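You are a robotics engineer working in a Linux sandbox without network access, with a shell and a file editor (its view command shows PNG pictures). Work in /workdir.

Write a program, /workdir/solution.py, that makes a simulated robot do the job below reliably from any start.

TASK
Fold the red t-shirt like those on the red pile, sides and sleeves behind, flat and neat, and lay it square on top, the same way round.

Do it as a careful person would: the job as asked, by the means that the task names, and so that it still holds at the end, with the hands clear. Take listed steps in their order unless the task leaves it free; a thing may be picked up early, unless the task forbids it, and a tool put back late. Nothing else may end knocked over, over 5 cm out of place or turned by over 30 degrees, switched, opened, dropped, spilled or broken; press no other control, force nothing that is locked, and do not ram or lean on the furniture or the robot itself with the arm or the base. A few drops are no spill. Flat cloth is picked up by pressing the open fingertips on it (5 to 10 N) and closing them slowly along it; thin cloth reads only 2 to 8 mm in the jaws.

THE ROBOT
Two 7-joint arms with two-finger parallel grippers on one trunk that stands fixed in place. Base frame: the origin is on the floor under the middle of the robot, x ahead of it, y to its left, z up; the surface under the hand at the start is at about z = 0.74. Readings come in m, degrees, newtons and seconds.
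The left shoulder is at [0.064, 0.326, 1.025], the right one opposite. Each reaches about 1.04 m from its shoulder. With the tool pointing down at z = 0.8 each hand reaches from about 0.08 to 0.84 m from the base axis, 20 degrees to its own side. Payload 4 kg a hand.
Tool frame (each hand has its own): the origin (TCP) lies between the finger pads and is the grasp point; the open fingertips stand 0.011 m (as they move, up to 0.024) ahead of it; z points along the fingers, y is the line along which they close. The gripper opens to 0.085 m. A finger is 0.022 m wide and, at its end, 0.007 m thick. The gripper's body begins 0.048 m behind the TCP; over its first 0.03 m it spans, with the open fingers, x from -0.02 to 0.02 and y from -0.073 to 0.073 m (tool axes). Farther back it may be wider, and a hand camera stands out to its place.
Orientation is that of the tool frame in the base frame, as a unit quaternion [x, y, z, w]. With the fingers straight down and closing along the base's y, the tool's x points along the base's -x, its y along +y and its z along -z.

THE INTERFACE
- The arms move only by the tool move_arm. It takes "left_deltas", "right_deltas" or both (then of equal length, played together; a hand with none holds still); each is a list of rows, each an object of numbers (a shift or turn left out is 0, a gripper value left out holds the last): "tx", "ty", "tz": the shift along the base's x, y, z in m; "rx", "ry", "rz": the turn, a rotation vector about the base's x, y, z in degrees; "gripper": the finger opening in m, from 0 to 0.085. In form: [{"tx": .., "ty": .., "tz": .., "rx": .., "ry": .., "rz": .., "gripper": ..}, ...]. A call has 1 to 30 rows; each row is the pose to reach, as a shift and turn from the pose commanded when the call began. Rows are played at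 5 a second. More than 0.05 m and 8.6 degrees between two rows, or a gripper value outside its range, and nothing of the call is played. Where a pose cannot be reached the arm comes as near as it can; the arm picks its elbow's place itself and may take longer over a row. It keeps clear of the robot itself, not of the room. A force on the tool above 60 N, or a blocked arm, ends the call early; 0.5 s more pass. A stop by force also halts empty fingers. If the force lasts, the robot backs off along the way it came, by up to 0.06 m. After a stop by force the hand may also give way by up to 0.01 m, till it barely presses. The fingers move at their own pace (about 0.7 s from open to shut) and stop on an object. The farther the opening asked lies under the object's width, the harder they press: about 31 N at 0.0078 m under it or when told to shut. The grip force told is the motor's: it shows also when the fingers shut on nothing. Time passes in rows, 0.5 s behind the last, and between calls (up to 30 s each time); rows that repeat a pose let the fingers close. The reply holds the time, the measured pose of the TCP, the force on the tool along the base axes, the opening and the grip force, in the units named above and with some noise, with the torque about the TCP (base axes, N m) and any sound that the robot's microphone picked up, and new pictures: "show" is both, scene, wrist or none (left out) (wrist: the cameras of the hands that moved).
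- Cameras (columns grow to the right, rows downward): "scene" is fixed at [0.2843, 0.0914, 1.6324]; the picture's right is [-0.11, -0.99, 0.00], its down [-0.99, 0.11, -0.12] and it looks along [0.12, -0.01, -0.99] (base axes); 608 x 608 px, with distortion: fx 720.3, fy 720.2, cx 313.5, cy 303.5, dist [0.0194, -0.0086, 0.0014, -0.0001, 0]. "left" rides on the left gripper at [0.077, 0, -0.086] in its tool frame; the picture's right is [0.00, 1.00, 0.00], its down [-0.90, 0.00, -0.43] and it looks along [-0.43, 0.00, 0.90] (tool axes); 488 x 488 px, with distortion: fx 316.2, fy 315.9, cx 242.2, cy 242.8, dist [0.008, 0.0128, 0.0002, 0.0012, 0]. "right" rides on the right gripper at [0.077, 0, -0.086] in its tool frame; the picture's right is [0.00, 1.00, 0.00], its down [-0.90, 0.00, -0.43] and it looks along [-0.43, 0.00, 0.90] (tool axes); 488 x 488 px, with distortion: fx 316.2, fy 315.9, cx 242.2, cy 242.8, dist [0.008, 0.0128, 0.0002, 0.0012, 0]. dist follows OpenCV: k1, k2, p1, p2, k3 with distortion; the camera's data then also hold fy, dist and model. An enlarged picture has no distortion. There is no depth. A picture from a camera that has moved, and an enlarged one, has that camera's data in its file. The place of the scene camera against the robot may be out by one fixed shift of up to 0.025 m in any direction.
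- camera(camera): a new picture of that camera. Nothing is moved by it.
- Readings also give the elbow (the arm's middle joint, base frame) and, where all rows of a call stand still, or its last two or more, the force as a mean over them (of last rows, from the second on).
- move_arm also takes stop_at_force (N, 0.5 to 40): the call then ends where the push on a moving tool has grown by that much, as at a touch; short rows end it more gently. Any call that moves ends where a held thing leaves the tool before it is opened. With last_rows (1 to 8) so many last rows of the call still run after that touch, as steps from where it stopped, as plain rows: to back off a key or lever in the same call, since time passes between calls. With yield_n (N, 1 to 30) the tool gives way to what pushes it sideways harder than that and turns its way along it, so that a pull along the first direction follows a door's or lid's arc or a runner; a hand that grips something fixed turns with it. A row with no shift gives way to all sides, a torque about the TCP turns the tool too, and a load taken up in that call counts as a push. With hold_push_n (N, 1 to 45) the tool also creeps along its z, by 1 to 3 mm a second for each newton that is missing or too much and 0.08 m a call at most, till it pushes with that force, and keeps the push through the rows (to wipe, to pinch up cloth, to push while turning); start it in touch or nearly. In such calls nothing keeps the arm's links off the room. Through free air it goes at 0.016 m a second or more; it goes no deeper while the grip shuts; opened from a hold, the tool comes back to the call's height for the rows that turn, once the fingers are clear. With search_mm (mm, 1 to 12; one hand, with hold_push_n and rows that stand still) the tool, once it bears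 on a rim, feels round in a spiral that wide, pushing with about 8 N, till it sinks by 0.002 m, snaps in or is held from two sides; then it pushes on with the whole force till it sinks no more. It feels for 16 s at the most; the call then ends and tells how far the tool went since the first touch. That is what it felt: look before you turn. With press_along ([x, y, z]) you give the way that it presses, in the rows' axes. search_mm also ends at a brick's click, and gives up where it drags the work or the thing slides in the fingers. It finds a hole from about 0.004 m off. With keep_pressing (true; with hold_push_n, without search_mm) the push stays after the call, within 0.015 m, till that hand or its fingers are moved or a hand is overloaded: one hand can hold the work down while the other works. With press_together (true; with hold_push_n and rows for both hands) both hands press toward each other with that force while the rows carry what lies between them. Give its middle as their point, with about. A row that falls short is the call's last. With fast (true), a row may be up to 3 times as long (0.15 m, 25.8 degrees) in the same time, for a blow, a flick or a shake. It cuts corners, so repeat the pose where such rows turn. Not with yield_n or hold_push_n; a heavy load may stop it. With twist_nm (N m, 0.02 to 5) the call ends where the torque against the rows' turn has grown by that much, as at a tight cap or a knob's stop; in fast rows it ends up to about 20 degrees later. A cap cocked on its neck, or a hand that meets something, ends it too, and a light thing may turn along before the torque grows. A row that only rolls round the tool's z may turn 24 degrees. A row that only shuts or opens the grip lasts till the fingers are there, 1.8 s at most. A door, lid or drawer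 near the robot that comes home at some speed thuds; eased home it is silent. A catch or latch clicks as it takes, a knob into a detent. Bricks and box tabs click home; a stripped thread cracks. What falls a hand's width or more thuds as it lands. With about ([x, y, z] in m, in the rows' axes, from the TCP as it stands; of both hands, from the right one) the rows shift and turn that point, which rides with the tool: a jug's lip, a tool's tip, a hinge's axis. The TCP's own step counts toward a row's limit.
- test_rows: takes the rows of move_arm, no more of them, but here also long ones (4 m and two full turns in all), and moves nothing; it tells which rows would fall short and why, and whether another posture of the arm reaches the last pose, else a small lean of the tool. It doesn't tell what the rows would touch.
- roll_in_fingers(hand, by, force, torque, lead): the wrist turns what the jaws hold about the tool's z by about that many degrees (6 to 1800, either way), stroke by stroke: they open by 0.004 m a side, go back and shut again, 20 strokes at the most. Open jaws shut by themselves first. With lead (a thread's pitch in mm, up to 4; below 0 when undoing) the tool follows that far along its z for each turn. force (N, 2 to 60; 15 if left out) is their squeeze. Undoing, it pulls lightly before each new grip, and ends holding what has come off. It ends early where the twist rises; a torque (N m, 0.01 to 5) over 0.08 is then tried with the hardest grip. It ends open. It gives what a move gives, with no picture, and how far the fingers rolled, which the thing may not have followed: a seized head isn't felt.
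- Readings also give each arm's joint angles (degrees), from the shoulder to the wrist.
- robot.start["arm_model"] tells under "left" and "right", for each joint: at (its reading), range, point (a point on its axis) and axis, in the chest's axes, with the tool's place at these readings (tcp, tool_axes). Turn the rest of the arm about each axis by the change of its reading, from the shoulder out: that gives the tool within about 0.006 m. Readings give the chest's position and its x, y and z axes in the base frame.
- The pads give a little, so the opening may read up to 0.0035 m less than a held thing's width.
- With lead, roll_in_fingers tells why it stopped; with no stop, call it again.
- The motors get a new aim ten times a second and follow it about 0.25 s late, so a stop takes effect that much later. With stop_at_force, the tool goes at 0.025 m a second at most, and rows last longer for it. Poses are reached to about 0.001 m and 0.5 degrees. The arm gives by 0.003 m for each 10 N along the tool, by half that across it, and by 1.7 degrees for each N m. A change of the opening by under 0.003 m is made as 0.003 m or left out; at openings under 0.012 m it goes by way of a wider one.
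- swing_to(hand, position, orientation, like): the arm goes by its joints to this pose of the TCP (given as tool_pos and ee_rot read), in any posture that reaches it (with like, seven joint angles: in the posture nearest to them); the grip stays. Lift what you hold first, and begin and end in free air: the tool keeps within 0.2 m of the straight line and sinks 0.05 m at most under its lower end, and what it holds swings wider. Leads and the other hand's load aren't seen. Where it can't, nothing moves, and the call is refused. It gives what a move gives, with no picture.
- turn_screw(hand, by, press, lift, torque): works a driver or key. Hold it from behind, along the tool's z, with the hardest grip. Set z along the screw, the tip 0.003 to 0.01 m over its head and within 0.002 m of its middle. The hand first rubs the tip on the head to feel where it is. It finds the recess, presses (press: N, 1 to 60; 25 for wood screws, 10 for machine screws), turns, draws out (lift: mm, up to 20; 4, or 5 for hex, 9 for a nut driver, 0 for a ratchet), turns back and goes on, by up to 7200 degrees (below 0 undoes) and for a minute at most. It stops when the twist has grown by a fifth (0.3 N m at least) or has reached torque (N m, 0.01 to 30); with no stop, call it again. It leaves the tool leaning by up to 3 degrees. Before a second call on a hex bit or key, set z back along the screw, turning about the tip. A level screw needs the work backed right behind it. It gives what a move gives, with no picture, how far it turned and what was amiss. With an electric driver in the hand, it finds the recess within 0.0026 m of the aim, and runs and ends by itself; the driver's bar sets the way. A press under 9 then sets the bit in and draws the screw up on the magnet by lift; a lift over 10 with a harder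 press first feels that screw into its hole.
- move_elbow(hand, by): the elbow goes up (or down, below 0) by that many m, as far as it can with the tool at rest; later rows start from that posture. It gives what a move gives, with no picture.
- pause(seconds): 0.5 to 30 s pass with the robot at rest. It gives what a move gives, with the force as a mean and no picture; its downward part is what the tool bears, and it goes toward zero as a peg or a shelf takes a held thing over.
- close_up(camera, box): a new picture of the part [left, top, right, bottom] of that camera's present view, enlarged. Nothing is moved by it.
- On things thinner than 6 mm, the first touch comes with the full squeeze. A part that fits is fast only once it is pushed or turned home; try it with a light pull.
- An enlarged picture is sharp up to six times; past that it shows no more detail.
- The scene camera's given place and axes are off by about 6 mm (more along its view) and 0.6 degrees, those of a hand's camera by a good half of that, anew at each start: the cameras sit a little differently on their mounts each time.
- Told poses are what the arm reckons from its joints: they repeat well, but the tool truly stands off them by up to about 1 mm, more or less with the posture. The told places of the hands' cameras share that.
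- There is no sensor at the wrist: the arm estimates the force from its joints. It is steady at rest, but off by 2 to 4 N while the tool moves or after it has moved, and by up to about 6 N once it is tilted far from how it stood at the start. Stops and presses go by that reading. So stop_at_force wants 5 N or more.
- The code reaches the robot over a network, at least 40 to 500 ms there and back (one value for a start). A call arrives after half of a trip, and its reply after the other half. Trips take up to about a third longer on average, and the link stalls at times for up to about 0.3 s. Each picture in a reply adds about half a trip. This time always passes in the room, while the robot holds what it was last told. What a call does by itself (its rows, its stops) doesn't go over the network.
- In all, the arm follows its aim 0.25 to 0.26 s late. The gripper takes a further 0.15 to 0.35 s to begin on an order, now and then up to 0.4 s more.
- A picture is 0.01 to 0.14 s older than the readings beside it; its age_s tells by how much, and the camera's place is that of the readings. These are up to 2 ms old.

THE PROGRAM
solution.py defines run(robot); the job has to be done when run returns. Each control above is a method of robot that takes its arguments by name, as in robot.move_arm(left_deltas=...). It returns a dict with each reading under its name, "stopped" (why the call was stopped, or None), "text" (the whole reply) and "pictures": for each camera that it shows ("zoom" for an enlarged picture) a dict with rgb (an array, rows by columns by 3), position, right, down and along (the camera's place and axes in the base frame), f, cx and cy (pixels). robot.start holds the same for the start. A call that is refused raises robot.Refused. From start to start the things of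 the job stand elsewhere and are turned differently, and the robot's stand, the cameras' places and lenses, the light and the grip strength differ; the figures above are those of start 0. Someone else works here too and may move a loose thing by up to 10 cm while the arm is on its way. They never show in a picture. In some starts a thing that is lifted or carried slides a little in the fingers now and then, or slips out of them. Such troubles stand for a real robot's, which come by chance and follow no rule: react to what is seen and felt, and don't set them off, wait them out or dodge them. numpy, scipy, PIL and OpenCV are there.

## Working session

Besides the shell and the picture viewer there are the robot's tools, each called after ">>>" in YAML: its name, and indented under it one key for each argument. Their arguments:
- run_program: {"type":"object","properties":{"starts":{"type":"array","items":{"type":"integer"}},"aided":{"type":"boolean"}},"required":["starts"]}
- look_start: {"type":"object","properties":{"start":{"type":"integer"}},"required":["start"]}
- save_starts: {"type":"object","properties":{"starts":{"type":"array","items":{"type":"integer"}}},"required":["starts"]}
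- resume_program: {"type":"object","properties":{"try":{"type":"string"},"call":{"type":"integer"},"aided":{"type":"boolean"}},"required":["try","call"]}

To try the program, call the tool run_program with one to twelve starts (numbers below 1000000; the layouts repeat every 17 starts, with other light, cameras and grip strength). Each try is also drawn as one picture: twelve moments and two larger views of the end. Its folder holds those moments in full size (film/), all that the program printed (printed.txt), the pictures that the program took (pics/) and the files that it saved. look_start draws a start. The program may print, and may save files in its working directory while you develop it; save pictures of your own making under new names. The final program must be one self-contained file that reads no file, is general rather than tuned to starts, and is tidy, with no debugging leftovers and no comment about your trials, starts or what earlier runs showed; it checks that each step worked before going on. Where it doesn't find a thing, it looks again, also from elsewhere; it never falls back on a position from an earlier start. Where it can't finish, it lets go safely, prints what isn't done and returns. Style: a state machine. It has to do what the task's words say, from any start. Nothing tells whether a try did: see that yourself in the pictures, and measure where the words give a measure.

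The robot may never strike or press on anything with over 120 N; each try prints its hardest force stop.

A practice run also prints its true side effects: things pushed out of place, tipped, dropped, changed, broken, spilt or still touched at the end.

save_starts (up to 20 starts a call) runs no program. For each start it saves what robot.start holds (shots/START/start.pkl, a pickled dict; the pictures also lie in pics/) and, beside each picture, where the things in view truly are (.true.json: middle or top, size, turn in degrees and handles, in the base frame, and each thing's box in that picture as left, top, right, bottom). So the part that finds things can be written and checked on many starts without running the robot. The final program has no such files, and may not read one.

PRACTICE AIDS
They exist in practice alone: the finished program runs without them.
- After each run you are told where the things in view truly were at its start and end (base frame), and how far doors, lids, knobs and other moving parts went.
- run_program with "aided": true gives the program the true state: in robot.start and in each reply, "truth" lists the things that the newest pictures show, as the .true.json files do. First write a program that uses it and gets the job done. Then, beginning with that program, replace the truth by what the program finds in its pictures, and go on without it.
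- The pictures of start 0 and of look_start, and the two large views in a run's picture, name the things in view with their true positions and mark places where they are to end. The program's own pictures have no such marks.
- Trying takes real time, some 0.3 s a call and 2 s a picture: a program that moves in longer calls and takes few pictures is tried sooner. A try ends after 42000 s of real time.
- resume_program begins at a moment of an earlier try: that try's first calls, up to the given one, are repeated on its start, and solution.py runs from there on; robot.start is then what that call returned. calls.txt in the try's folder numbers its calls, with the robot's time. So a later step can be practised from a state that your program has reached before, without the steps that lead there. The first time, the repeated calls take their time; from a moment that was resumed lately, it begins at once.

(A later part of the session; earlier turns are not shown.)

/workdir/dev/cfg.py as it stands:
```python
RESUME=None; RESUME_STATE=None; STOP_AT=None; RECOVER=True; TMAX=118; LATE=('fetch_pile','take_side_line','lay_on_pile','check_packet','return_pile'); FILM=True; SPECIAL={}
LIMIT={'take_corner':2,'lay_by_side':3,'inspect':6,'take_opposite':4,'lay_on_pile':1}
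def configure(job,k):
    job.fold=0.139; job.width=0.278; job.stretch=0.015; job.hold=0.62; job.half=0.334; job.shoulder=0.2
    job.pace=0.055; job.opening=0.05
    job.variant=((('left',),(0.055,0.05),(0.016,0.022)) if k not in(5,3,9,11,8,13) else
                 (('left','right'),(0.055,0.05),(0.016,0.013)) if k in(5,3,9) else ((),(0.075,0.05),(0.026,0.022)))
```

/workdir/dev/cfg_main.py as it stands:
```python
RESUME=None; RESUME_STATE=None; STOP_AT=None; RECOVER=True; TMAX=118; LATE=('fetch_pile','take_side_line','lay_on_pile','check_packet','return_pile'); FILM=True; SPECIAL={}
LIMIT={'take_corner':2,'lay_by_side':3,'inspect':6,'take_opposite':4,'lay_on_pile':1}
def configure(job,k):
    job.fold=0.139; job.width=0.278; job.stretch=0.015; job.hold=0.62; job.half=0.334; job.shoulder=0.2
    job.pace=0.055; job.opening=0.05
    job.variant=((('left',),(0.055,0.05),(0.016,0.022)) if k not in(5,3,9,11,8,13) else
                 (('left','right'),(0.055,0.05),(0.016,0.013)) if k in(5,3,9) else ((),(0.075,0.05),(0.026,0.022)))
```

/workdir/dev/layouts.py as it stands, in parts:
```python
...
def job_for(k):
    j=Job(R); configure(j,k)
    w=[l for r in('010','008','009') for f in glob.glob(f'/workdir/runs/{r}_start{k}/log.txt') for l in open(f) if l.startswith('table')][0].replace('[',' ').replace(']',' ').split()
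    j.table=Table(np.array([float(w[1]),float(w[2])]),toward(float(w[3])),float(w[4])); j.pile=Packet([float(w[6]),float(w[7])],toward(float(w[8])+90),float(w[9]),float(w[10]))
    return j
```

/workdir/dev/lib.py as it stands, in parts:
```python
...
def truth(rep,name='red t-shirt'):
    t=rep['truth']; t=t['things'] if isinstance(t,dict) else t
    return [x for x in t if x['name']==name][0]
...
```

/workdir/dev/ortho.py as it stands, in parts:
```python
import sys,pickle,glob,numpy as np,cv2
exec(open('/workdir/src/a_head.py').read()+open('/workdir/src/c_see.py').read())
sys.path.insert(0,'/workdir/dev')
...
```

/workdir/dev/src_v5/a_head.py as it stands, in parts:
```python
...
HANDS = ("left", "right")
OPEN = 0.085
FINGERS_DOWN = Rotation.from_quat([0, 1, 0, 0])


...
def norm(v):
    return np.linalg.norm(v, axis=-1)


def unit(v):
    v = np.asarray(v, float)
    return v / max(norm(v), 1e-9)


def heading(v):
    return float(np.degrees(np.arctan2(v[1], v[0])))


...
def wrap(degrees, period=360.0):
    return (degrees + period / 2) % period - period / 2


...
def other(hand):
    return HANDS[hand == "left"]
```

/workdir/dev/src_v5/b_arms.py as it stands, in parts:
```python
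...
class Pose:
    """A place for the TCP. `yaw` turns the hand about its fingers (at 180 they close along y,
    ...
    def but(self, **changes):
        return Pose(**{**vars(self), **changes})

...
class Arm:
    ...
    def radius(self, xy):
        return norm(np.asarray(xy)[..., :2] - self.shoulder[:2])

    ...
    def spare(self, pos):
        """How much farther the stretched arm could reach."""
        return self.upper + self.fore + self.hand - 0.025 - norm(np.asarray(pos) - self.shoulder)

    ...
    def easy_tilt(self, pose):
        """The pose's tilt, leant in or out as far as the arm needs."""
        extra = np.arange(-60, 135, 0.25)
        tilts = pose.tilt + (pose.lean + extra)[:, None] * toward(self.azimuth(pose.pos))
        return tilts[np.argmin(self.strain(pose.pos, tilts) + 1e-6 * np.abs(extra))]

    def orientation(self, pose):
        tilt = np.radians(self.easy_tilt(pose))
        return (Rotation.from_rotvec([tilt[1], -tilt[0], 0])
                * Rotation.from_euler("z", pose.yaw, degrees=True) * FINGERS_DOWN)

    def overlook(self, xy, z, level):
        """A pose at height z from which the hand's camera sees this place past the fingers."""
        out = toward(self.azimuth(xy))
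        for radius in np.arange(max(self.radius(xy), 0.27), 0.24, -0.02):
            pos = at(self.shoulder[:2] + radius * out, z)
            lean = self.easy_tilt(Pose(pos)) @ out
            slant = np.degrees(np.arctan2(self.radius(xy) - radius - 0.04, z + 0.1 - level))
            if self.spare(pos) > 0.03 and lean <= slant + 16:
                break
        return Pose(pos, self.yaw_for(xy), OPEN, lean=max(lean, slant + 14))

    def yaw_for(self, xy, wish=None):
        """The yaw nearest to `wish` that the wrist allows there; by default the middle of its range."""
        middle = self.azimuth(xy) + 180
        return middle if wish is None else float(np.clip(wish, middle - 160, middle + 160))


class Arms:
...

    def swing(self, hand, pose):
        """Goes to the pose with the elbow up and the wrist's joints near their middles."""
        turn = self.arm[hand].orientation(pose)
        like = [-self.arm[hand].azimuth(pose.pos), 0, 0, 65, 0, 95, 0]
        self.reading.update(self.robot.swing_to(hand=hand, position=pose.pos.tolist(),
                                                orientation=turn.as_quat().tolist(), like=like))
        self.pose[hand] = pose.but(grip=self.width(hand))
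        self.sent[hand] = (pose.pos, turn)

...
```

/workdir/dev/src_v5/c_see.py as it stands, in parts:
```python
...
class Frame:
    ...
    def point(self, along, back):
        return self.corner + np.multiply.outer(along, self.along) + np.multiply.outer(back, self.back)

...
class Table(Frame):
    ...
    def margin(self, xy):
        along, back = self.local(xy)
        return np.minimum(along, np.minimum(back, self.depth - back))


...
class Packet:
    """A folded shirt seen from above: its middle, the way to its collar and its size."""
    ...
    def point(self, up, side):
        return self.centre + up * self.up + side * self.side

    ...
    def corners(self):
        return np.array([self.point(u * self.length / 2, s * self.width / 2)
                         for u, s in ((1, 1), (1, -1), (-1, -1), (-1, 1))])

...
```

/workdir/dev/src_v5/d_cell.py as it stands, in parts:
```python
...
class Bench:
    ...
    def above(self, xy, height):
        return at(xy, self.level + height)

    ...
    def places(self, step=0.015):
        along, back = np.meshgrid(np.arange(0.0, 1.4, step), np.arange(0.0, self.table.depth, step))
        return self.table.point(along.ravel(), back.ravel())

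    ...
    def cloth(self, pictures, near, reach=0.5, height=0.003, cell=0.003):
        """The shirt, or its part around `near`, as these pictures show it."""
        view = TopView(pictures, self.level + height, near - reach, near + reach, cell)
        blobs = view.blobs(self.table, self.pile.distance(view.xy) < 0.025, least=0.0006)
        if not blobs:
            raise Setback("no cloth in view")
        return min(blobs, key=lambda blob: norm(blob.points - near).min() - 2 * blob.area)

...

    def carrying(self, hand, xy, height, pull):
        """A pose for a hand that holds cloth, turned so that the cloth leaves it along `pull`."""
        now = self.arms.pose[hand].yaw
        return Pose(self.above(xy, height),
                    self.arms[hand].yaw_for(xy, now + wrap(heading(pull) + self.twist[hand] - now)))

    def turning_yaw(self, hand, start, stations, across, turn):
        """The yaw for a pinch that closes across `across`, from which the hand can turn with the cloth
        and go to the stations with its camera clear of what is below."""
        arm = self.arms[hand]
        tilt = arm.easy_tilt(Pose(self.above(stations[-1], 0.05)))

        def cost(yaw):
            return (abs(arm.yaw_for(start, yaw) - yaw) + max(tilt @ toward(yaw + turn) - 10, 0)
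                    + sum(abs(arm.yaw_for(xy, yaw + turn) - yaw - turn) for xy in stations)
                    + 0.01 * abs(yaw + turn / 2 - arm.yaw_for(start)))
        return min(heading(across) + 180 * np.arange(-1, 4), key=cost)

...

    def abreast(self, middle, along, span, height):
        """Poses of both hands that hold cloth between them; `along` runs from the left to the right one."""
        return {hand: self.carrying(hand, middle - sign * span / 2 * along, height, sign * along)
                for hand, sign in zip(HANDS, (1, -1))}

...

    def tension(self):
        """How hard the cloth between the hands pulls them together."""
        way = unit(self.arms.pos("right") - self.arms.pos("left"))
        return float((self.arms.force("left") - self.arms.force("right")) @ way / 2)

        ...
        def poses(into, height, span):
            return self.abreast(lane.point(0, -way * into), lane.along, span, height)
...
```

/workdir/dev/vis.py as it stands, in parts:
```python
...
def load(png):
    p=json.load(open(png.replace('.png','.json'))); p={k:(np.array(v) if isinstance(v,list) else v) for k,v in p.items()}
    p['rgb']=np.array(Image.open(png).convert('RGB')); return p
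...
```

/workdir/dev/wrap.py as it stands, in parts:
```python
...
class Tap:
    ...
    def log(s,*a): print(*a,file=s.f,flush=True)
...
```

```bash
cd /workdir; cat > dev/skel.py <<'E'
import pickle,re,glob,numpy as np
from scipy.spatial.transform import Rotation as R
S=pickle.load(open('/workdir/shots/0/start.pkl','rb')); CH=np.array(S['chest position'])
def fk(h,q):
    m=S['arm_model'][h]; P=np.array(m['point']+[m['tcp']],float); A=np.array(m['axis'],float); T=np.array(m['tool_axes'],float)
    for i in range(7):
        r=R.from_rotvec(A[i]/np.linalg.norm(A[i])*np.radians(q[i]-m['at'][i])); P[i+1:]=r.apply(P[i+1:]-P[i])+P[i]
        if i<6: A[i+1:]=r.apply(A[i+1:])
        T=r.apply(T)
    return P+CH,T
def parts(h,q):
    P,T=fk(h,q); seg=lambda a,b,n=12:np.linspace(a,b,n)
    return {'up':seg(P[1],P[3]),'fore':seg(P[3],P[5]),'hand':seg(P[5],P[7]-0.06*T[2]),'cam':(P[7]+0.077*T[0]-0.1*T[2])[None]}
def gap(ql,qr):
    a,b=parts('left',ql),parts('right',qr)
    return min((np.linalg.norm(x[:,None]-y[None],axis=2).min(),i,j) for i,x in a.items() for j,y in b.items())
if __name__=='__main__':
    out=[]
    for f in glob.glob('/workdir/runs/0*/log.txt'):
        q={}
        for l in open(f):
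            if not re.match(r'\d+ ',l): continue
            for h,j in re.findall(r' ([lr])\[.*?J(\[.*?\])',l): q[h]=eval(j)
            if len(q)==2:
                g=gap(q['l'],q['r']); meet='meet the other' in l
                if g[0]<0.16 or meet: out.append((round(g[0],3),g[1],g[2],meet,f.split('/')[-2],l.split()[0],re.findall(r'\(row \d+',l)[:1],l.split()[2]))
    for o in sorted(out)[:40]: print(*o)
E
python3 dev/skel.py
```

```text
0.073 up hand False 013_start11 6 [] move12
0.074 up hand True 013_start1 6 ['(row 9'] move9
0.075 cam cam False 009_start4 9 [] move4
0.075 up hand False 013_start5 6 [] move12
0.076 cam cam False 009_start10 8 [] move4
0.077 cam cam False 009_start13 9 [] move4
0.078 cam cam False 009_start8 9 [] move4
0.08 cam cam False 009_start2 9 [] move4
0.08 cam cam False 009_start4 8 [] move11
0.081 cam cam False 010_start12 54 [] move7F
0.083 cam cam False 009_start10 7 [] move12
0.084 cam cam False 010_start12 55 [] move6
0.085 cam cam False 009_start16 9 [] move4
0.085 up hand False 009_start7 9 [] move4
0.086 cam cam False 009_start13 7 [] move12
0.086 up hand False 009_start1 7 [] move13
0.088 cam cam False 009_start13 8 [] move4
0.088 cam cam False 009_start2 8 [] move11
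0.089 cam cam False 009_start2 10 [] move2
0.089 cam cam False 010_start12 52 [] move14
0.089 cam cam False 010_start12 53 [] move7F
0.091 cam cam False 009_start2 12 [] move2
0.091 up fore False 013_start1 10 [] move8
0.092 cam cam False 010_start13 55 [] move7
0.093 cam cam False 009_start10 9 [] move4
0.093 cam cam False 009_start2 15 [] move4
0.093 up hand True 009_start7 10 ['(row 1'] move4
0.094 cam cam False 009_start11 10 [] move4
0.094 cam cam False 009_start16 10 [] move4
0.094 cam cam False 009_start2 11 [] move3
0.095 cam cam False 009_start2 13 [] move2
0.095 cam cam False 009_start4 10 [] move3
0.096 cam cam False 009_start2 14 [] move4
0.096 cam cam False 010_start12 57 [] move14
0.096 up hand False 007_start12 21 [] move6
0.098 cam cam False 009_start16 8 [] move4
0.098 hand cam True 013_start1 11 ['(row 15'] move18
0.099 cam cam False 014_start0 52 [] move12
0.1 cam cam False 009_start11 7 [] move13
0.1 cam cam False 010_start13 52 [] move13
```

View /workdir/o2.png

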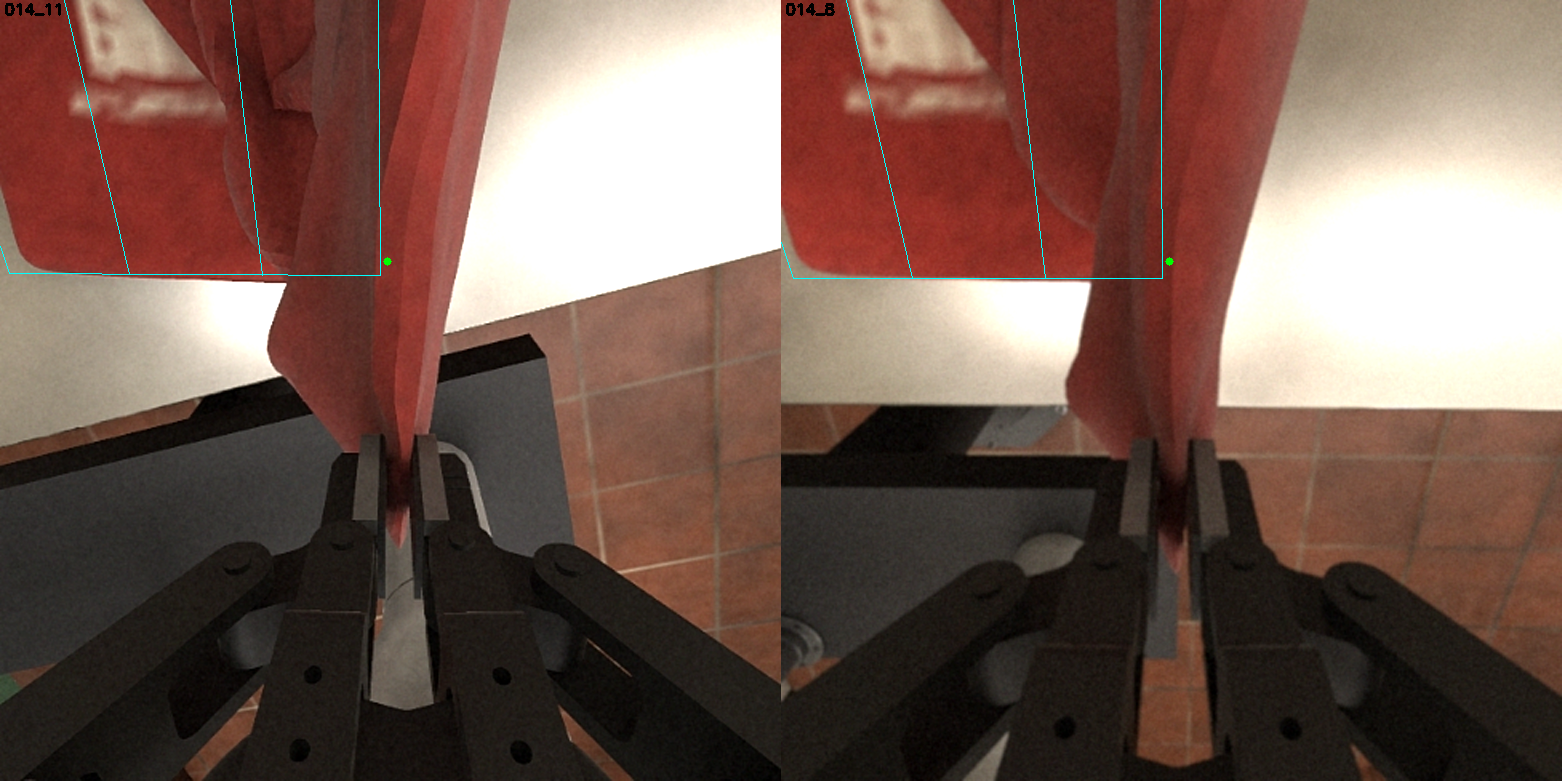

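```bash
cd /workdir; python3 dev/hm.py o3.png 2 014_11 014_8
```

```text
(no output)
```

View /workdir/o3.png

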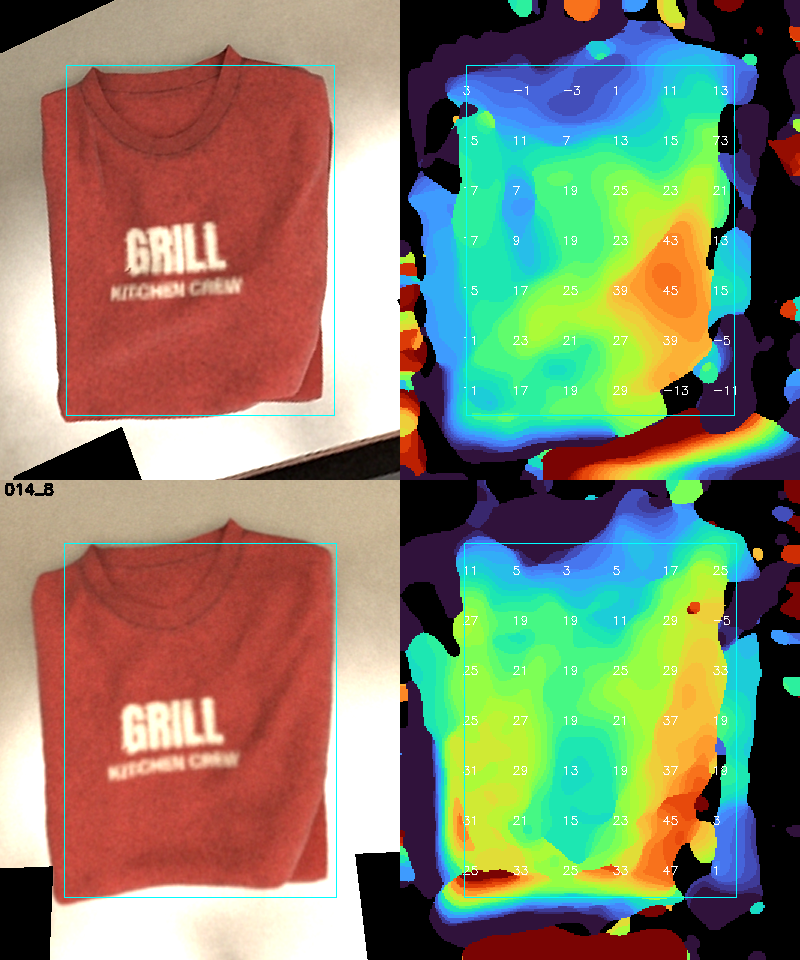

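```bash
cd /workdir; python3 - <<'E'
import re
p='src/b_arms.py'; s=open(p).read()
s=s.replace('''    def overlook(self, xy, z, level):''','''    def fingertips(self, pose):
        """From the TCP to the place where the shut fingers hold cloth."""
        return self.orientation(pose).apply([0, 0, 0.018])

    def skeleton(self, pose):
        """Points along the arm, with its elbow up, and at the hand's camera."""
        turn = self.orientation(pose)
        wrist, palm, camera = pose.pos + turn.apply([[0, 0, -self.hand], [0, 0, -0.06], [0.06, 0, -0.1]])
        span, way = norm(wrist - self.shoulder), unit(wrist - self.shoulder)
        foot = min((span ** 2 + self.upper ** 2 - self.fore ** 2) / (2 * span), self.upper)
        elbow = self.shoulder + foot * way + np.sqrt(self.upper ** 2 - foot ** 2) * unit([0, 0, 1] - way[2] * way)
        joints = self.shoulder, elbow, wrist, palm
        return np.vstack([np.linspace(a, b, 9) for a, b in zip(joints, joints[1:])] + [camera])

    def overlook(self, xy, z, level):''')
s=s.replace('''    def swing(self, hand, pose):''','''    def gap(self, poses):
        """How near the two arms come to each other in these poses."""
        left, right = (self.arm[hand].skeleton(poses[hand]) for hand in HANDS)
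        return norm(left[:, None] - right).min()

    def grasp(self, hand):
        """Where on the table the cloth in this hand is held."""
        return (self.pose[hand].pos + self.arm[hand].fingertips(self.pose[hand]))[:2]

    def swing(self, hand, pose):''')
open(p,'w').write(s)

p='src/d_cell.py'; s=open(p).read()
a=s.index('    def carrying('); b=s.index('    def turning_yaw(')
s=s[:a]+'''    def holding(self, hand, xy, height, yaw, lean=0.0):
        """The pose in which the fingertips hold cloth at this place."""
        arm = self.arms[hand]
        pose = Pose(self.above(xy, height + 0.018), arm.yaw_for(xy, yaw), lean=lean)
        return pose.but(pos=self.above(xy, height) - arm.fingertips(pose))

    def yaw_along(self, hand, pull):
        """The yaw at which the cloth in this hand leaves it along `pull`."""
        now = self.arms.pose[hand].yaw
        return now + wrap(heading(pull) + self.twist[hand] - now)

    def carrying(self, hand, xy, height, pull):
        return self.holding(hand, xy, height, self.yaw_along(hand, pull))

    def apart(self, places):
        """Poses for both hands, each with its place, height and yaw. The one that is nearer to its
        shoulder leans as far as it needs to keep clear of the other arm."""
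        near = min(HANDS, key=lambda hand: self.arms[hand].radius(places[hand][0]))
        far = {other(near): self.holding(other(near), *places[other(near)])}
        choices = [{**far, near: self.holding(near, *places[near], lean)} for lean in range(0, 41, 8)]
        return max(choices, key=lambda poses: min(self.arms.gap(poses), CLEAR))

'''+s[b:]
a=s.index('    def abreast('); b=s.index('    def tension(')
s=s[:a]+'''    def between(self, left, right):
        """Poses of both hands that hold cloth between them, each at its place and height."""
        along = right[0] - left[0]
        return self.apart({"left": (*left, self.yaw_along("left", along)), "right": (*right, self.yaw_along("right", -along))})

    def abreast(self, middle, along, span, height):
        """The same at one height; `along` runs from the left hand to the right one."""
        return self.between((middle - span / 2 * along, height), (middle + span / 2 * along, height))

    def held(self):
        """The way from the left hand's pinch to the right one's."""
        return self.arms.grasp("right") - self.arms.grasp("left")

    def span(self):
        return norm(self.held())

'''+s[b:]
open(p,'w').write(s)
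p='src/a_head.py'; s=open(p).read()
s=s.replace("OPEN = 0.085\n","OPEN = 0.085\nCLEAR = 0.125\n")
open(p,'w').write(s)
E
cp dev/cfg_main.py dev/cfg.py; sh dev/build.sh; grep -h '^table' runs/009_start*/log.txt runs/010_start*/log.txt runs/008_start*/log.txt | wc -l
cat > /tmp/w.py <<'E'
exec(open('/workdir/dev/layouts.py').read())
def test(j,pile):
    out=[]
    for s,h,dr in((0.1,0.5,0),(-0.042,0.405,-0.03),(-0.157,0.295,-0.06),(0.12,0.025,0.02)):
        y=heading(pile.up)+180
        P=j.apart({'left':(pile.point(0.11,s),h+0.04,y),'right':(pile.point(-0.165,s+dr),h+0.04,y)})
        out.append((j.arms.gap(P),max(p.lean for p in P.values()),min(j.arms[h].spare(P[h].pos) for h in HANDS),norm(j.arms['left'].easy_tilt(P['left']))))
    return out
for k in(11,8,14,1,6,16,10,7,15):
    j=job_for(k); j.home=j.pile; print(k,j.table.corner.round(2),j.pile.centre.round(2),round(heading(j.pile.up)))
    for dx in(0,-0.1):
      for y in(-0.3,-0.2,-0.1,0.0):
        p=Packet([j.pile.centre[0]+dx,y],j.pile.up,0.27,0.353); o=np.array(test(j,p))
        if o[:,2].min()>0 and j.table.margin(p.corners()).min()>0: print('    ',p.centre.round(2),'gap',o[:,0].round(3),'lean',o[:,1],'spare',o[:,2].min().round(3),'Ltilt',o[:,3].round())
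E
python3 /tmp/w.py
```

```text
36
11 [0.21 0.7 ] [ 0.49 -0.26] -16
     [ 0.49 -0.3 ] gap [0.135 0.154 0.193 0.156] lean [0. 0. 0. 8.] spare 0.085 Ltilt [50. 51. 56. 14.]
     [ 0.49 -0.2 ] gap [0.135 0.151 0.184 0.134] lean [0. 0. 0. 8.] spare 0.165 Ltilt [41. 40. 40.  2.]
     [ 0.49 -0.1 ] gap [0.136 0.155 0.186 0.134] lean [0. 0. 0. 8.] spare 0.242 Ltilt [34. 30. 28.  0.]
     [0.49 0.  ] gap [0.136 0.129 0.19  0.132] lean [32.  0.  0.  8.] spare 0.313 Ltilt [28. 20. 16.  0.]
8 [0.25 0.55] [ 0.58 -0.39] -2
     [ 0.58 -0.3 ] gap [0.158 0.177 0.219 0.149] lean [0. 0. 0. 0.] spare 0.027 Ltilt [55. 60. 71. 19.]
     [ 0.58 -0.2 ] gap [0.149 0.163 0.198 0.126] lean [0. 0. 0. 0.] spare 0.1 Ltilt [46. 48. 52.  9.]
     [ 0.58 -0.1 ] gap [0.149 0.156 0.188 0.141] lean [0. 0. 0. 8.] spare 0.168 Ltilt [40. 39. 40.  0.]
     [0.58 0.  ] gap [0.151 0.158 0.185 0.133] lean [0. 0. 0. 8.] spare 0.23 Ltilt [35. 31. 30.  0.]
     [ 0.48 -0.3 ] gap [0.177 0.184 0.217 0.169] lean [0. 0. 0. 0.] spare 0.083 Ltilt [45. 49. 56.  6.]
     [ 0.48 -0.2 ] gap [0.171 0.176 0.205 0.157] lean [0. 0. 0. 0.] spare 0.161 Ltilt [36. 38. 41.  0.]
     [ 0.48 -0.1 ] gap [0.172 0.176 0.2   0.159] lean [0. 0. 0. 0.] spare 0.234 Ltilt [30. 28. 29.  0.]
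     [0.48 0.  ] gap [0.155 0.176 0.203 0.147] lean [0. 0. 0. 0.] spare 0.302 Ltilt [24. 20. 18.  0.]
14 [0.3  0.49] [ 0.57 -0.49] 20
     [ 0.57 -0.3 ] gap [0.21  0.216 0.244 0.207] lean [0. 0. 0. 0.] spare 0.038 Ltilt [46. 54. 67.  7.]
     [ 0.57 -0.2 ] gap [0.203 0.202 0.229 0.213] lean [0. 0. 0. 0.] spare 0.106 Ltilt [38. 44. 51.  0.]
     [ 0.57 -0.1 ] gap [0.197 0.193 0.217 0.2  ] lean [0. 0. 0. 0.] spare 0.17 Ltilt [32. 35. 40.  0.]
     [0.57 0.  ] gap [0.197 0.187 0.208 0.188] lean [0. 0. 0. 0.] spare 0.226 Ltilt [27. 28. 30.  0.]
1 [0.36 0.75] [ 0.7  -0.21] -18
     [ 0.7 -0.2] gap [0.118 0.136 0.159 0.138] lean [40. 16.  0. 24.] spare 0.037 Ltilt [67. 65. 67. 36.]
     [ 0.7 -0.1] gap [0.105 0.136 0.14  0.126] lean [40. 24.  0. 24.] spare 0.103 Ltilt [60. 54. 52. 27.]
     [0.7 0. ] gap [0.097 0.135 0.139 0.144] lean [40. 24.  0. 32.] spare 0.163 Ltilt [54. 46. 41. 20.]
     [ 0.6 -0.3] gap [0.126 0.137 0.186 0.152] lean [24.  0.  0. 16.] spare 0.026 Ltilt [63. 65. 71. 30.]
     [ 0.6 -0.2] gap [0.129 0.135 0.164 0.137] lean [32.  8.  0. 16.] spare 0.102 Ltilt [54. 52. 52. 20.]
     [ 0.6 -0.1] gap [0.126 0.135 0.16  0.158] lean [32.  8.  0. 24.] spare 0.173 Ltilt [47. 42. 39. 11.]
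     [0.6 0. ] gap [0.127 0.128 0.16  0.13 ] lean [40.  8.  0. 24.] spare 0.238 Ltilt [42. 34. 29.  4.]
6 [0.31 0.72] [ 0.66 -0.33] -20
     [ 0.66 -0.2 ] gap [0.124 0.136 0.155 0.15 ] lean [40. 16.  0. 24.] spare 0.068 Ltilt [62. 59. 59. 29.]
     [ 0.66 -0.1 ] gap [0.115 0.129 0.145 0.134] lean [40. 16.  0. 24.] spare 0.136 Ltilt [54. 48. 46. 20.]
     [0.66 0.  ] gap [0.109 0.133 0.145 0.152] lean [40. 16.  0. 32.] spare 0.199 Ltilt [49. 40. 35. 14.]
     [ 0.56 -0.3 ] gap [0.129 0.135 0.181 0.159] lean [24.  0.  0. 16.] spare 0.052 Ltilt [59. 59. 64. 25.]
     [ 0.56 -0.2 ] gap [0.138 0.126 0.167 0.144] lean [32.  0.  0. 16.] spare 0.129 Ltilt [50. 47. 47. 14.]
     [ 0.56 -0.1 ] gap [0.137 0.127 0.169 0.163] lean [32.  0.  0. 24.] spare 0.203 Ltilt [43. 37. 34.  5.]
     [0.56 0.  ] gap [0.13  0.131 0.164 0.142] lean [40.  8.  0. 24.] spare 0.271 Ltilt [37. 28. 23.  0.]
16 [0.36 0.65] [ 0.67 -0.43] -4
     [ 0.67 -0.2 ] gap [0.132 0.151 0.194 0.142] lean [0. 0. 0. 8.] spare 0.044 Ltilt [57. 59. 65. 22.]
     [ 0.67 -0.1 ] gap [0.126 0.139 0.175 0.158] lean [ 0.  0.  0. 16.] spare 0.109 Ltilt [50. 49. 51. 14.]
     [0.67 0.  ] gap [0.134 0.139 0.168 0.128] lean [ 0.  0.  0. 16.] spare 0.167 Ltilt [46. 42. 40.  8.]
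     [ 0.57 -0.3 ] gap [0.155 0.174 0.214 0.145] lean [0. 0. 0. 0.] spare 0.036 Ltilt [54. 58. 68. 18.]
     [ 0.57 -0.2 ] gap [0.147 0.161 0.196 0.166] lean [0. 0. 0. 8.] spare 0.11 Ltilt [46. 47. 50.  8.]
     [ 0.57 -0.1 ] gap [0.148 0.156 0.187 0.14 ] lean [0. 0. 0. 8.] spare 0.18 Ltilt [39. 37. 38.  0.]
     [0.57 0.  ] gap [0.145 0.156 0.187 0.135] lean [0. 0. 0. 8.] spare 0.243 Ltilt [34. 30. 28.  0.]
10 [0.36 0.45] [ 0.68 -0.66] 19
     [ 0.68 -0.2 ] gap [0.189 0.203 0.234 0.191] lean [0. 0. 0. 0.] spare 0.029 Ltilt [50. 58. 70. 13.]
     [ 0.68 -0.1 ] gap [0.181 0.189 0.216 0.167] lean [0. 0. 0. 0.] spare 0.087 Ltilt [44. 48. 55.  5.]
     [0.68 0.  ] gap [0.178 0.181 0.202 0.138] lean [0. 0. 0. 0.] spare 0.138 Ltilt [40. 42. 45.  0.]
     [ 0.58 -0.3 ] gap [0.207 0.215 0.243 0.205] lean [0. 0. 0. 0.] spare 0.032 Ltilt [47. 56. 69.  8.]
     [ 0.58 -0.2 ] gap [0.199 0.201 0.228 0.207] lean [0. 0. 0. 0.] spare 0.101 Ltilt [40. 45. 52.  0.]
     [ 0.58 -0.1 ] gap [0.194 0.191 0.216 0.194] lean [0. 0. 0. 0.] spare 0.164 Ltilt [33. 36. 41.  0.]
     [0.58 0.  ] gap [0.193 0.186 0.207 0.182] lean [0. 0. 0. 0.] spare 0.22 Ltilt [28. 29. 32.  0.]
7 [0.25 1.05] [ 0.52 -0.01] 22
     [ 0.52 -0.3 ] gap [0.22  0.219 0.243 0.216] lean [0. 0. 0. 0.] spare 0.07 Ltilt [41. 48. 59.  0.]
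     [ 0.52 -0.2 ] gap [0.213 0.207 0.231 0.216] lean [0. 0. 0. 0.] spare 0.141 Ltilt [33. 38. 45.  0.]
     [ 0.52 -0.1 ] gap [0.208 0.199 0.22  0.216] lean [0. 0. 0. 0.] spare 0.206 Ltilt [26. 29. 34.  0.]
     [0.52 0.  ] gap [0.208 0.196 0.213 0.211] lean [0. 0. 0. 0.] spare 0.264 Ltilt [21. 22. 24.  0.]
15 [0.78 0.14] [ 0.26 -0.74] -32
```

```bash
cd /workdir; for k in 5 3 9 11 8 13 0 12 14 4 2 22; do echo "-- $k"; grep -E 'sides|half |lane \(np' runs/014_start$k/log.txt | sed 's/np.float64//; s/  */ /g' | cut -c1-150 | awk '!/^ half -?[0-9]/ || !s++'; done; cat dev/ov.py
```

```text
-- 5
 sides [(6.9, False, -42, 48), (16.4, False, -62, 28), (31.8, False, -22, -112)] print 0.0047 area 0.207
 lane ((1.0), 0.62, 0.6, 0.85) [0.841 0.275] 5 travel 0.54
 sides [(6.0, True, -82, -172), (9.3, True, -82, 8), (13.0, True, -102, -12)] print 0.0068 area 0.31
 half line [-0.003 0.023] [0.458 0.461]
 half plan 0.011
 half 31 0.004 0.0009 [ 0.369 -0.018] [0.321 0.343 0.371 0.362 0.333 0.3 ] [0.23 0.235]
-- 3
 sides [(7.7, False, -45, 45), (16.7, False, -67, 23), (33.2, False, -46, -136)] print 0.0025 area 0.202
 lane ((1.0), 0.62, 0.6, 0.85) [0.853 0.173] 4 travel 0.51
 sides [(6.4, False, -81, -171), (9.0, False, -80, 10), (13.6, False, -101, -11)] print 0.0064 area 0.309
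-- 9
 sides [(7.5, False, -55, 35), (16.8, False, -82, 8), (17.6, False, -77, 13)] print 0.0035 area 0.189
 lane ((1.0), 0.62, 0.6, 0.85) [0.884 0.105] 0 travel 0.55
 sides [(5.6, True, -85, -175), (9.5, True, -85, 5), (12.5, True, -105, -15)] print 0.0068 area 0.314
 half line [-0.002 0.015] [0.455 0.462]
 half plan 0.003
 half 25 0.003 0.0009 [ 0.361 -0.004] [0.301 0.323 0.353 0.364 0.33 0.302] [0.218 0.239]
-- 11
 sides [(7.4, False, -56, 34), (16.9, False, -82, 8), (32.7, False, -36, -126)] print 0.0032 area 0.191
 lane ((1.0), 0.62, 0.6, 0.85) [0.87 0.262] 0 travel 0.6
 sides [(5.4, True, -87, -177), (7.8, True, -87, 3), (12.5, True, -107, -17)] print 0.0063 area 0.317
 half line [-0.009 0.019] [0.467 0.459]
 half plan 0.027
 half 26 0.002 0.0009 [ 0.363 -0.01 ] [0.308 0.332 0.362 0.36 0.328 0.296] [0.23 0.235]
-- 8
 sides [(7.1, False, -48, 42), (16.0, False, -69, 21), (32.2, False, -49, -139)] print 0.0044 area 0.207
 lane ((1.0), 0.62, 0.6, 0.85) [0.884 0.178] 0 travel 0.59
 sides [(4.9, True, -87, -177), (9.3, True, -87, 3), (13.3, True, -107, -17)] print 0.0068 area 0.313
 half line [-0.01 0.01] [0.456 0.447]
 half plan 0.007
 half 30 0.003 0.0008 [ 0.362 -0.011] [0.301 0.326 0.359 0.362 0.329 0.301] [0.221 0.237]
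-- 13
 sides [(7.3, False, -46, 44), (17.2, False, -68, 22), (32.3, False, -49, -139)] print 0.0045 area 0.203
 lane ((1.0), 0.62, 0.6, 0.85) [0.848 0.043] 4 travel 0.48
 sides [(7.0, False, -81, -171), (9.4, True, -80, 10), (13.8, True, -100, -10)] print 0.0069 area 0.308
 lane ((-1.0), 0.62, 0.6, 0.85) [0.338 0.032] 0 travel 0.53
 sides [(5.2, False, -93, -3), (10.9, False, -92, 178), (12.1, False, -73, -163)] print 0.0069 area 0.301
-- 0
 sides [(6.1, False, -48, 42), (17.2, False, -70, 20), (19.8, False, 59, -31)] print 0.005 area 0.201
 lane ((1.0), 0.62, 0.6, 0.85) [0.852 0.18 ] 5 travel 0.51
 sides [(7.0, True, -83, -173), (9.4, True, -82, 8), (12.6, True, -102, -12)] print 0.0066 area 0.298
 half line [-0.004 0.01 ] [0.442 0.433]
 half plan 0.003
 half 25 0.004 0.0008 [ 0.347 -0.003] [0.315 0.319 0.335 0.352 0.319 0.291] [0.217 0.238]
-- 12
 sides [(8.1, False, -54, 36), (16.7, False, -76, 14), (33.2, False, 53, -37)] print 0.0032 area 0.183
 lane ((1.0), 0.62, 0.6, 0.85) [0.869 0.119] 0 travel 0.54
 sides [(5.4, True, -88, -178), (9.2, True, -87, 3), (12.5, True, -107, -17)] print 0.0063 area 0.305
 half line [0.011 0.022] [0.458 0.452]
 half plan 0.008
 half 56 0.002 0.0006 [ 0.346 -0.013] [0.303 0.315 0.339 0.347 0.313 0.31 ] [0.229 0.235]
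-- 14
 sides [(6.0, False, -46, 44), (15.1, False, -68, 22), (30.3, False, -48, -138)] print 0.005 area 0.213
 lane ((1.0), 0.62, 0.6, 0.85) [0.887 0.126] 0 travel 0.56
 sides [(5.9, True, -84, -174), (9.5, True, -85, 5), (11.4, True, -104, -14)] print 0.0067 area 0.317
 half line [-0.007 0.026] [0.471 0.466]
 half plan 0.01
 half 25 0.003 0.0012 [ 0.36 -0.014] [0.31 0.322 0.356 0.359 0.325 0.306] [0.224 0.24 ]
-- 4
 sides [(8.1, False, -52, 38), (17.5, False, -74, 16), (18.7, False, 79, 169)] print 0.0033 area 0.197
 lane ((1.0), 0.62, 0.6, 0.85) [ 0.802 -0.044] 16 travel 0.46
 sides [(9.6, False, -72, -162), (9.7, True, -71, 19), (13.3, True, -91, -1)] print 0.0066 area 0.289
 lane ((-1.0), 0.62, 0.6, 0.85) [ 0.308 -0.168] 6 travel 0.54
 sides [(6.1, False, -84, 6), (12.4, True, -86, -176), (12.5, False, -103, -13)] print 0.0063 area 0.303
-- 2
 sides [(6.0, False, -49, 41), (15.9, False, -70, 20), (19.8, False, 56, -34)] print 0.0041 area 0.209
 lane ((1.0), 0.62, 0.6, 0.85) [ 0.824 -0.095] 15 travel 0.49
 sides [(8.0, True, -70, -160), (9.7, True, -70, 20), (13.4, True, -88, 2)] print 0.0067 area 0.304
 half line [0.001 0.009] [0.447 0.452]
 half plan 0.042
 half 93 0.011 0.0005 [ 0.334 -0.013] [0.301 0.304 0.324 0.338 0.305 0.296] [0.206 0.237]
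-- 22
 sides [(6.7, False, -49, 41), (17.3, False, -70, 20), (18.7, False, -81, 9)] print 0.0033 area 0.196
 lane ((1.0), 0.62, 0.6, 0.85) [0.839 0.275] 5 travel 0.54
 sides [(5.4, False, -82, -172), (7.9, True, -82, 8), (12.8, False, -62, -152)] print 0.0066 area 0.31
"""usage: ov.py out.png cols half cell run:look ..."""
import sys,os
sys.path.insert(0,'/workdir/dev')
from ortho import *
out,cols,half,cell=sys.argv[1],int(sys.argv[2]),float(sys.argv[3]),float(sys.argv[4])
ims=[]
for a in sys.argv[5:]:
    r,n=a.split(':'); run='/workdir/runs/'+r.replace('_','_start'); n=int(n)
    pics,near,_,kw=pickle.load(open(f'{run}/look_{n:03d}.pkl','rb'))
    near=near+np.array(eval(os.environ.get("OFF","[0,0]")))
    im,px=ortho(pics,near,half,cell,0.743+(kw.get('height',0.003)-0.003),1.35)
    try:
        t=truth_at(run,n)['red t-shirt'][0]; mark(im,px,t)
    except Exception as e: pass
    cv2.drawMarker(im,px(near),(255,0,255),0,8)
    cv2.putText(im,f'{a} {np.round(near,2)}',(4,14),0,.45,(0,255,255),1); ims.append(im)
h=min(i.shape[0] for i in ims); w=min(i.shape[1] for i in ims); ims=[i[:h,:w] for i in ims]
while len(ims)%cols: ims.append(ims[0]*0)
cv2.imwrite(out,np.vstack([np.hstack(ims[i:i+cols]) for i in range(0,len(ims),cols)]))
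```

```bash
cd /workdir; python3 - <<'E'
import pickle,glob,numpy as np
n=0
for f in sorted(glob.glob('runs/0*/truth.pkl')):
    T=pickle.load(open(f,'rb')); 
    if not T: continue
    n+=1; last={}
    for c,t in T:
        for x in t:
            if x['name']=='folded red t-shirt' and x['centre'][2]>0.76 or (x['name']=='red t-shirt' and c<=6):
                p=np.array(x['centre'][:2]); q=last.get(x['name'])
                if q is not None and np.linalg.norm(p-q)>0.02 and c<38: print(f.split('/')[1],c,x['name'],q,p)
                last[x['name']]=p
print(n)
E
sed -n 1,12p runs/014_start2/log.txt | cut -c1-100 | grep table
```

```text
013_start0 12 folded red t-shirt [ 0.555 -0.382] [ 0.541 -0.326]
013_start0 19 folded red t-shirt [ 0.541 -0.326] [ 0.557 -0.382]
013_start2 11 folded red t-shirt [ 0.589 -0.77 ] [ 0.573 -0.698]
013_start2 18 folded red t-shirt [ 0.573 -0.698] [ 0.587 -0.764]
013_start3 12 folded red t-shirt [ 0.536 -0.39 ] [ 0.523 -0.338]
013_start3 19 folded red t-shirt [ 0.523 -0.338] [ 0.533 -0.384]
013_start8 12 folded red t-shirt [ 0.584 -0.385] [ 0.569 -0.324]
013_start8 19 folded red t-shirt [ 0.569 -0.324] [ 0.579 -0.376]
013_start9 12 folded red t-shirt [ 0.523 -0.543] [ 0.509 -0.448]
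013_start9 20 folded red t-shirt [ 0.509 -0.448] [ 0.519 -0.53 ]
72
table [0.253 0.247] 0.2 0.776 pile [ 0.59 -0.77] -73.7 0.271 0.353 print 0.0077
```

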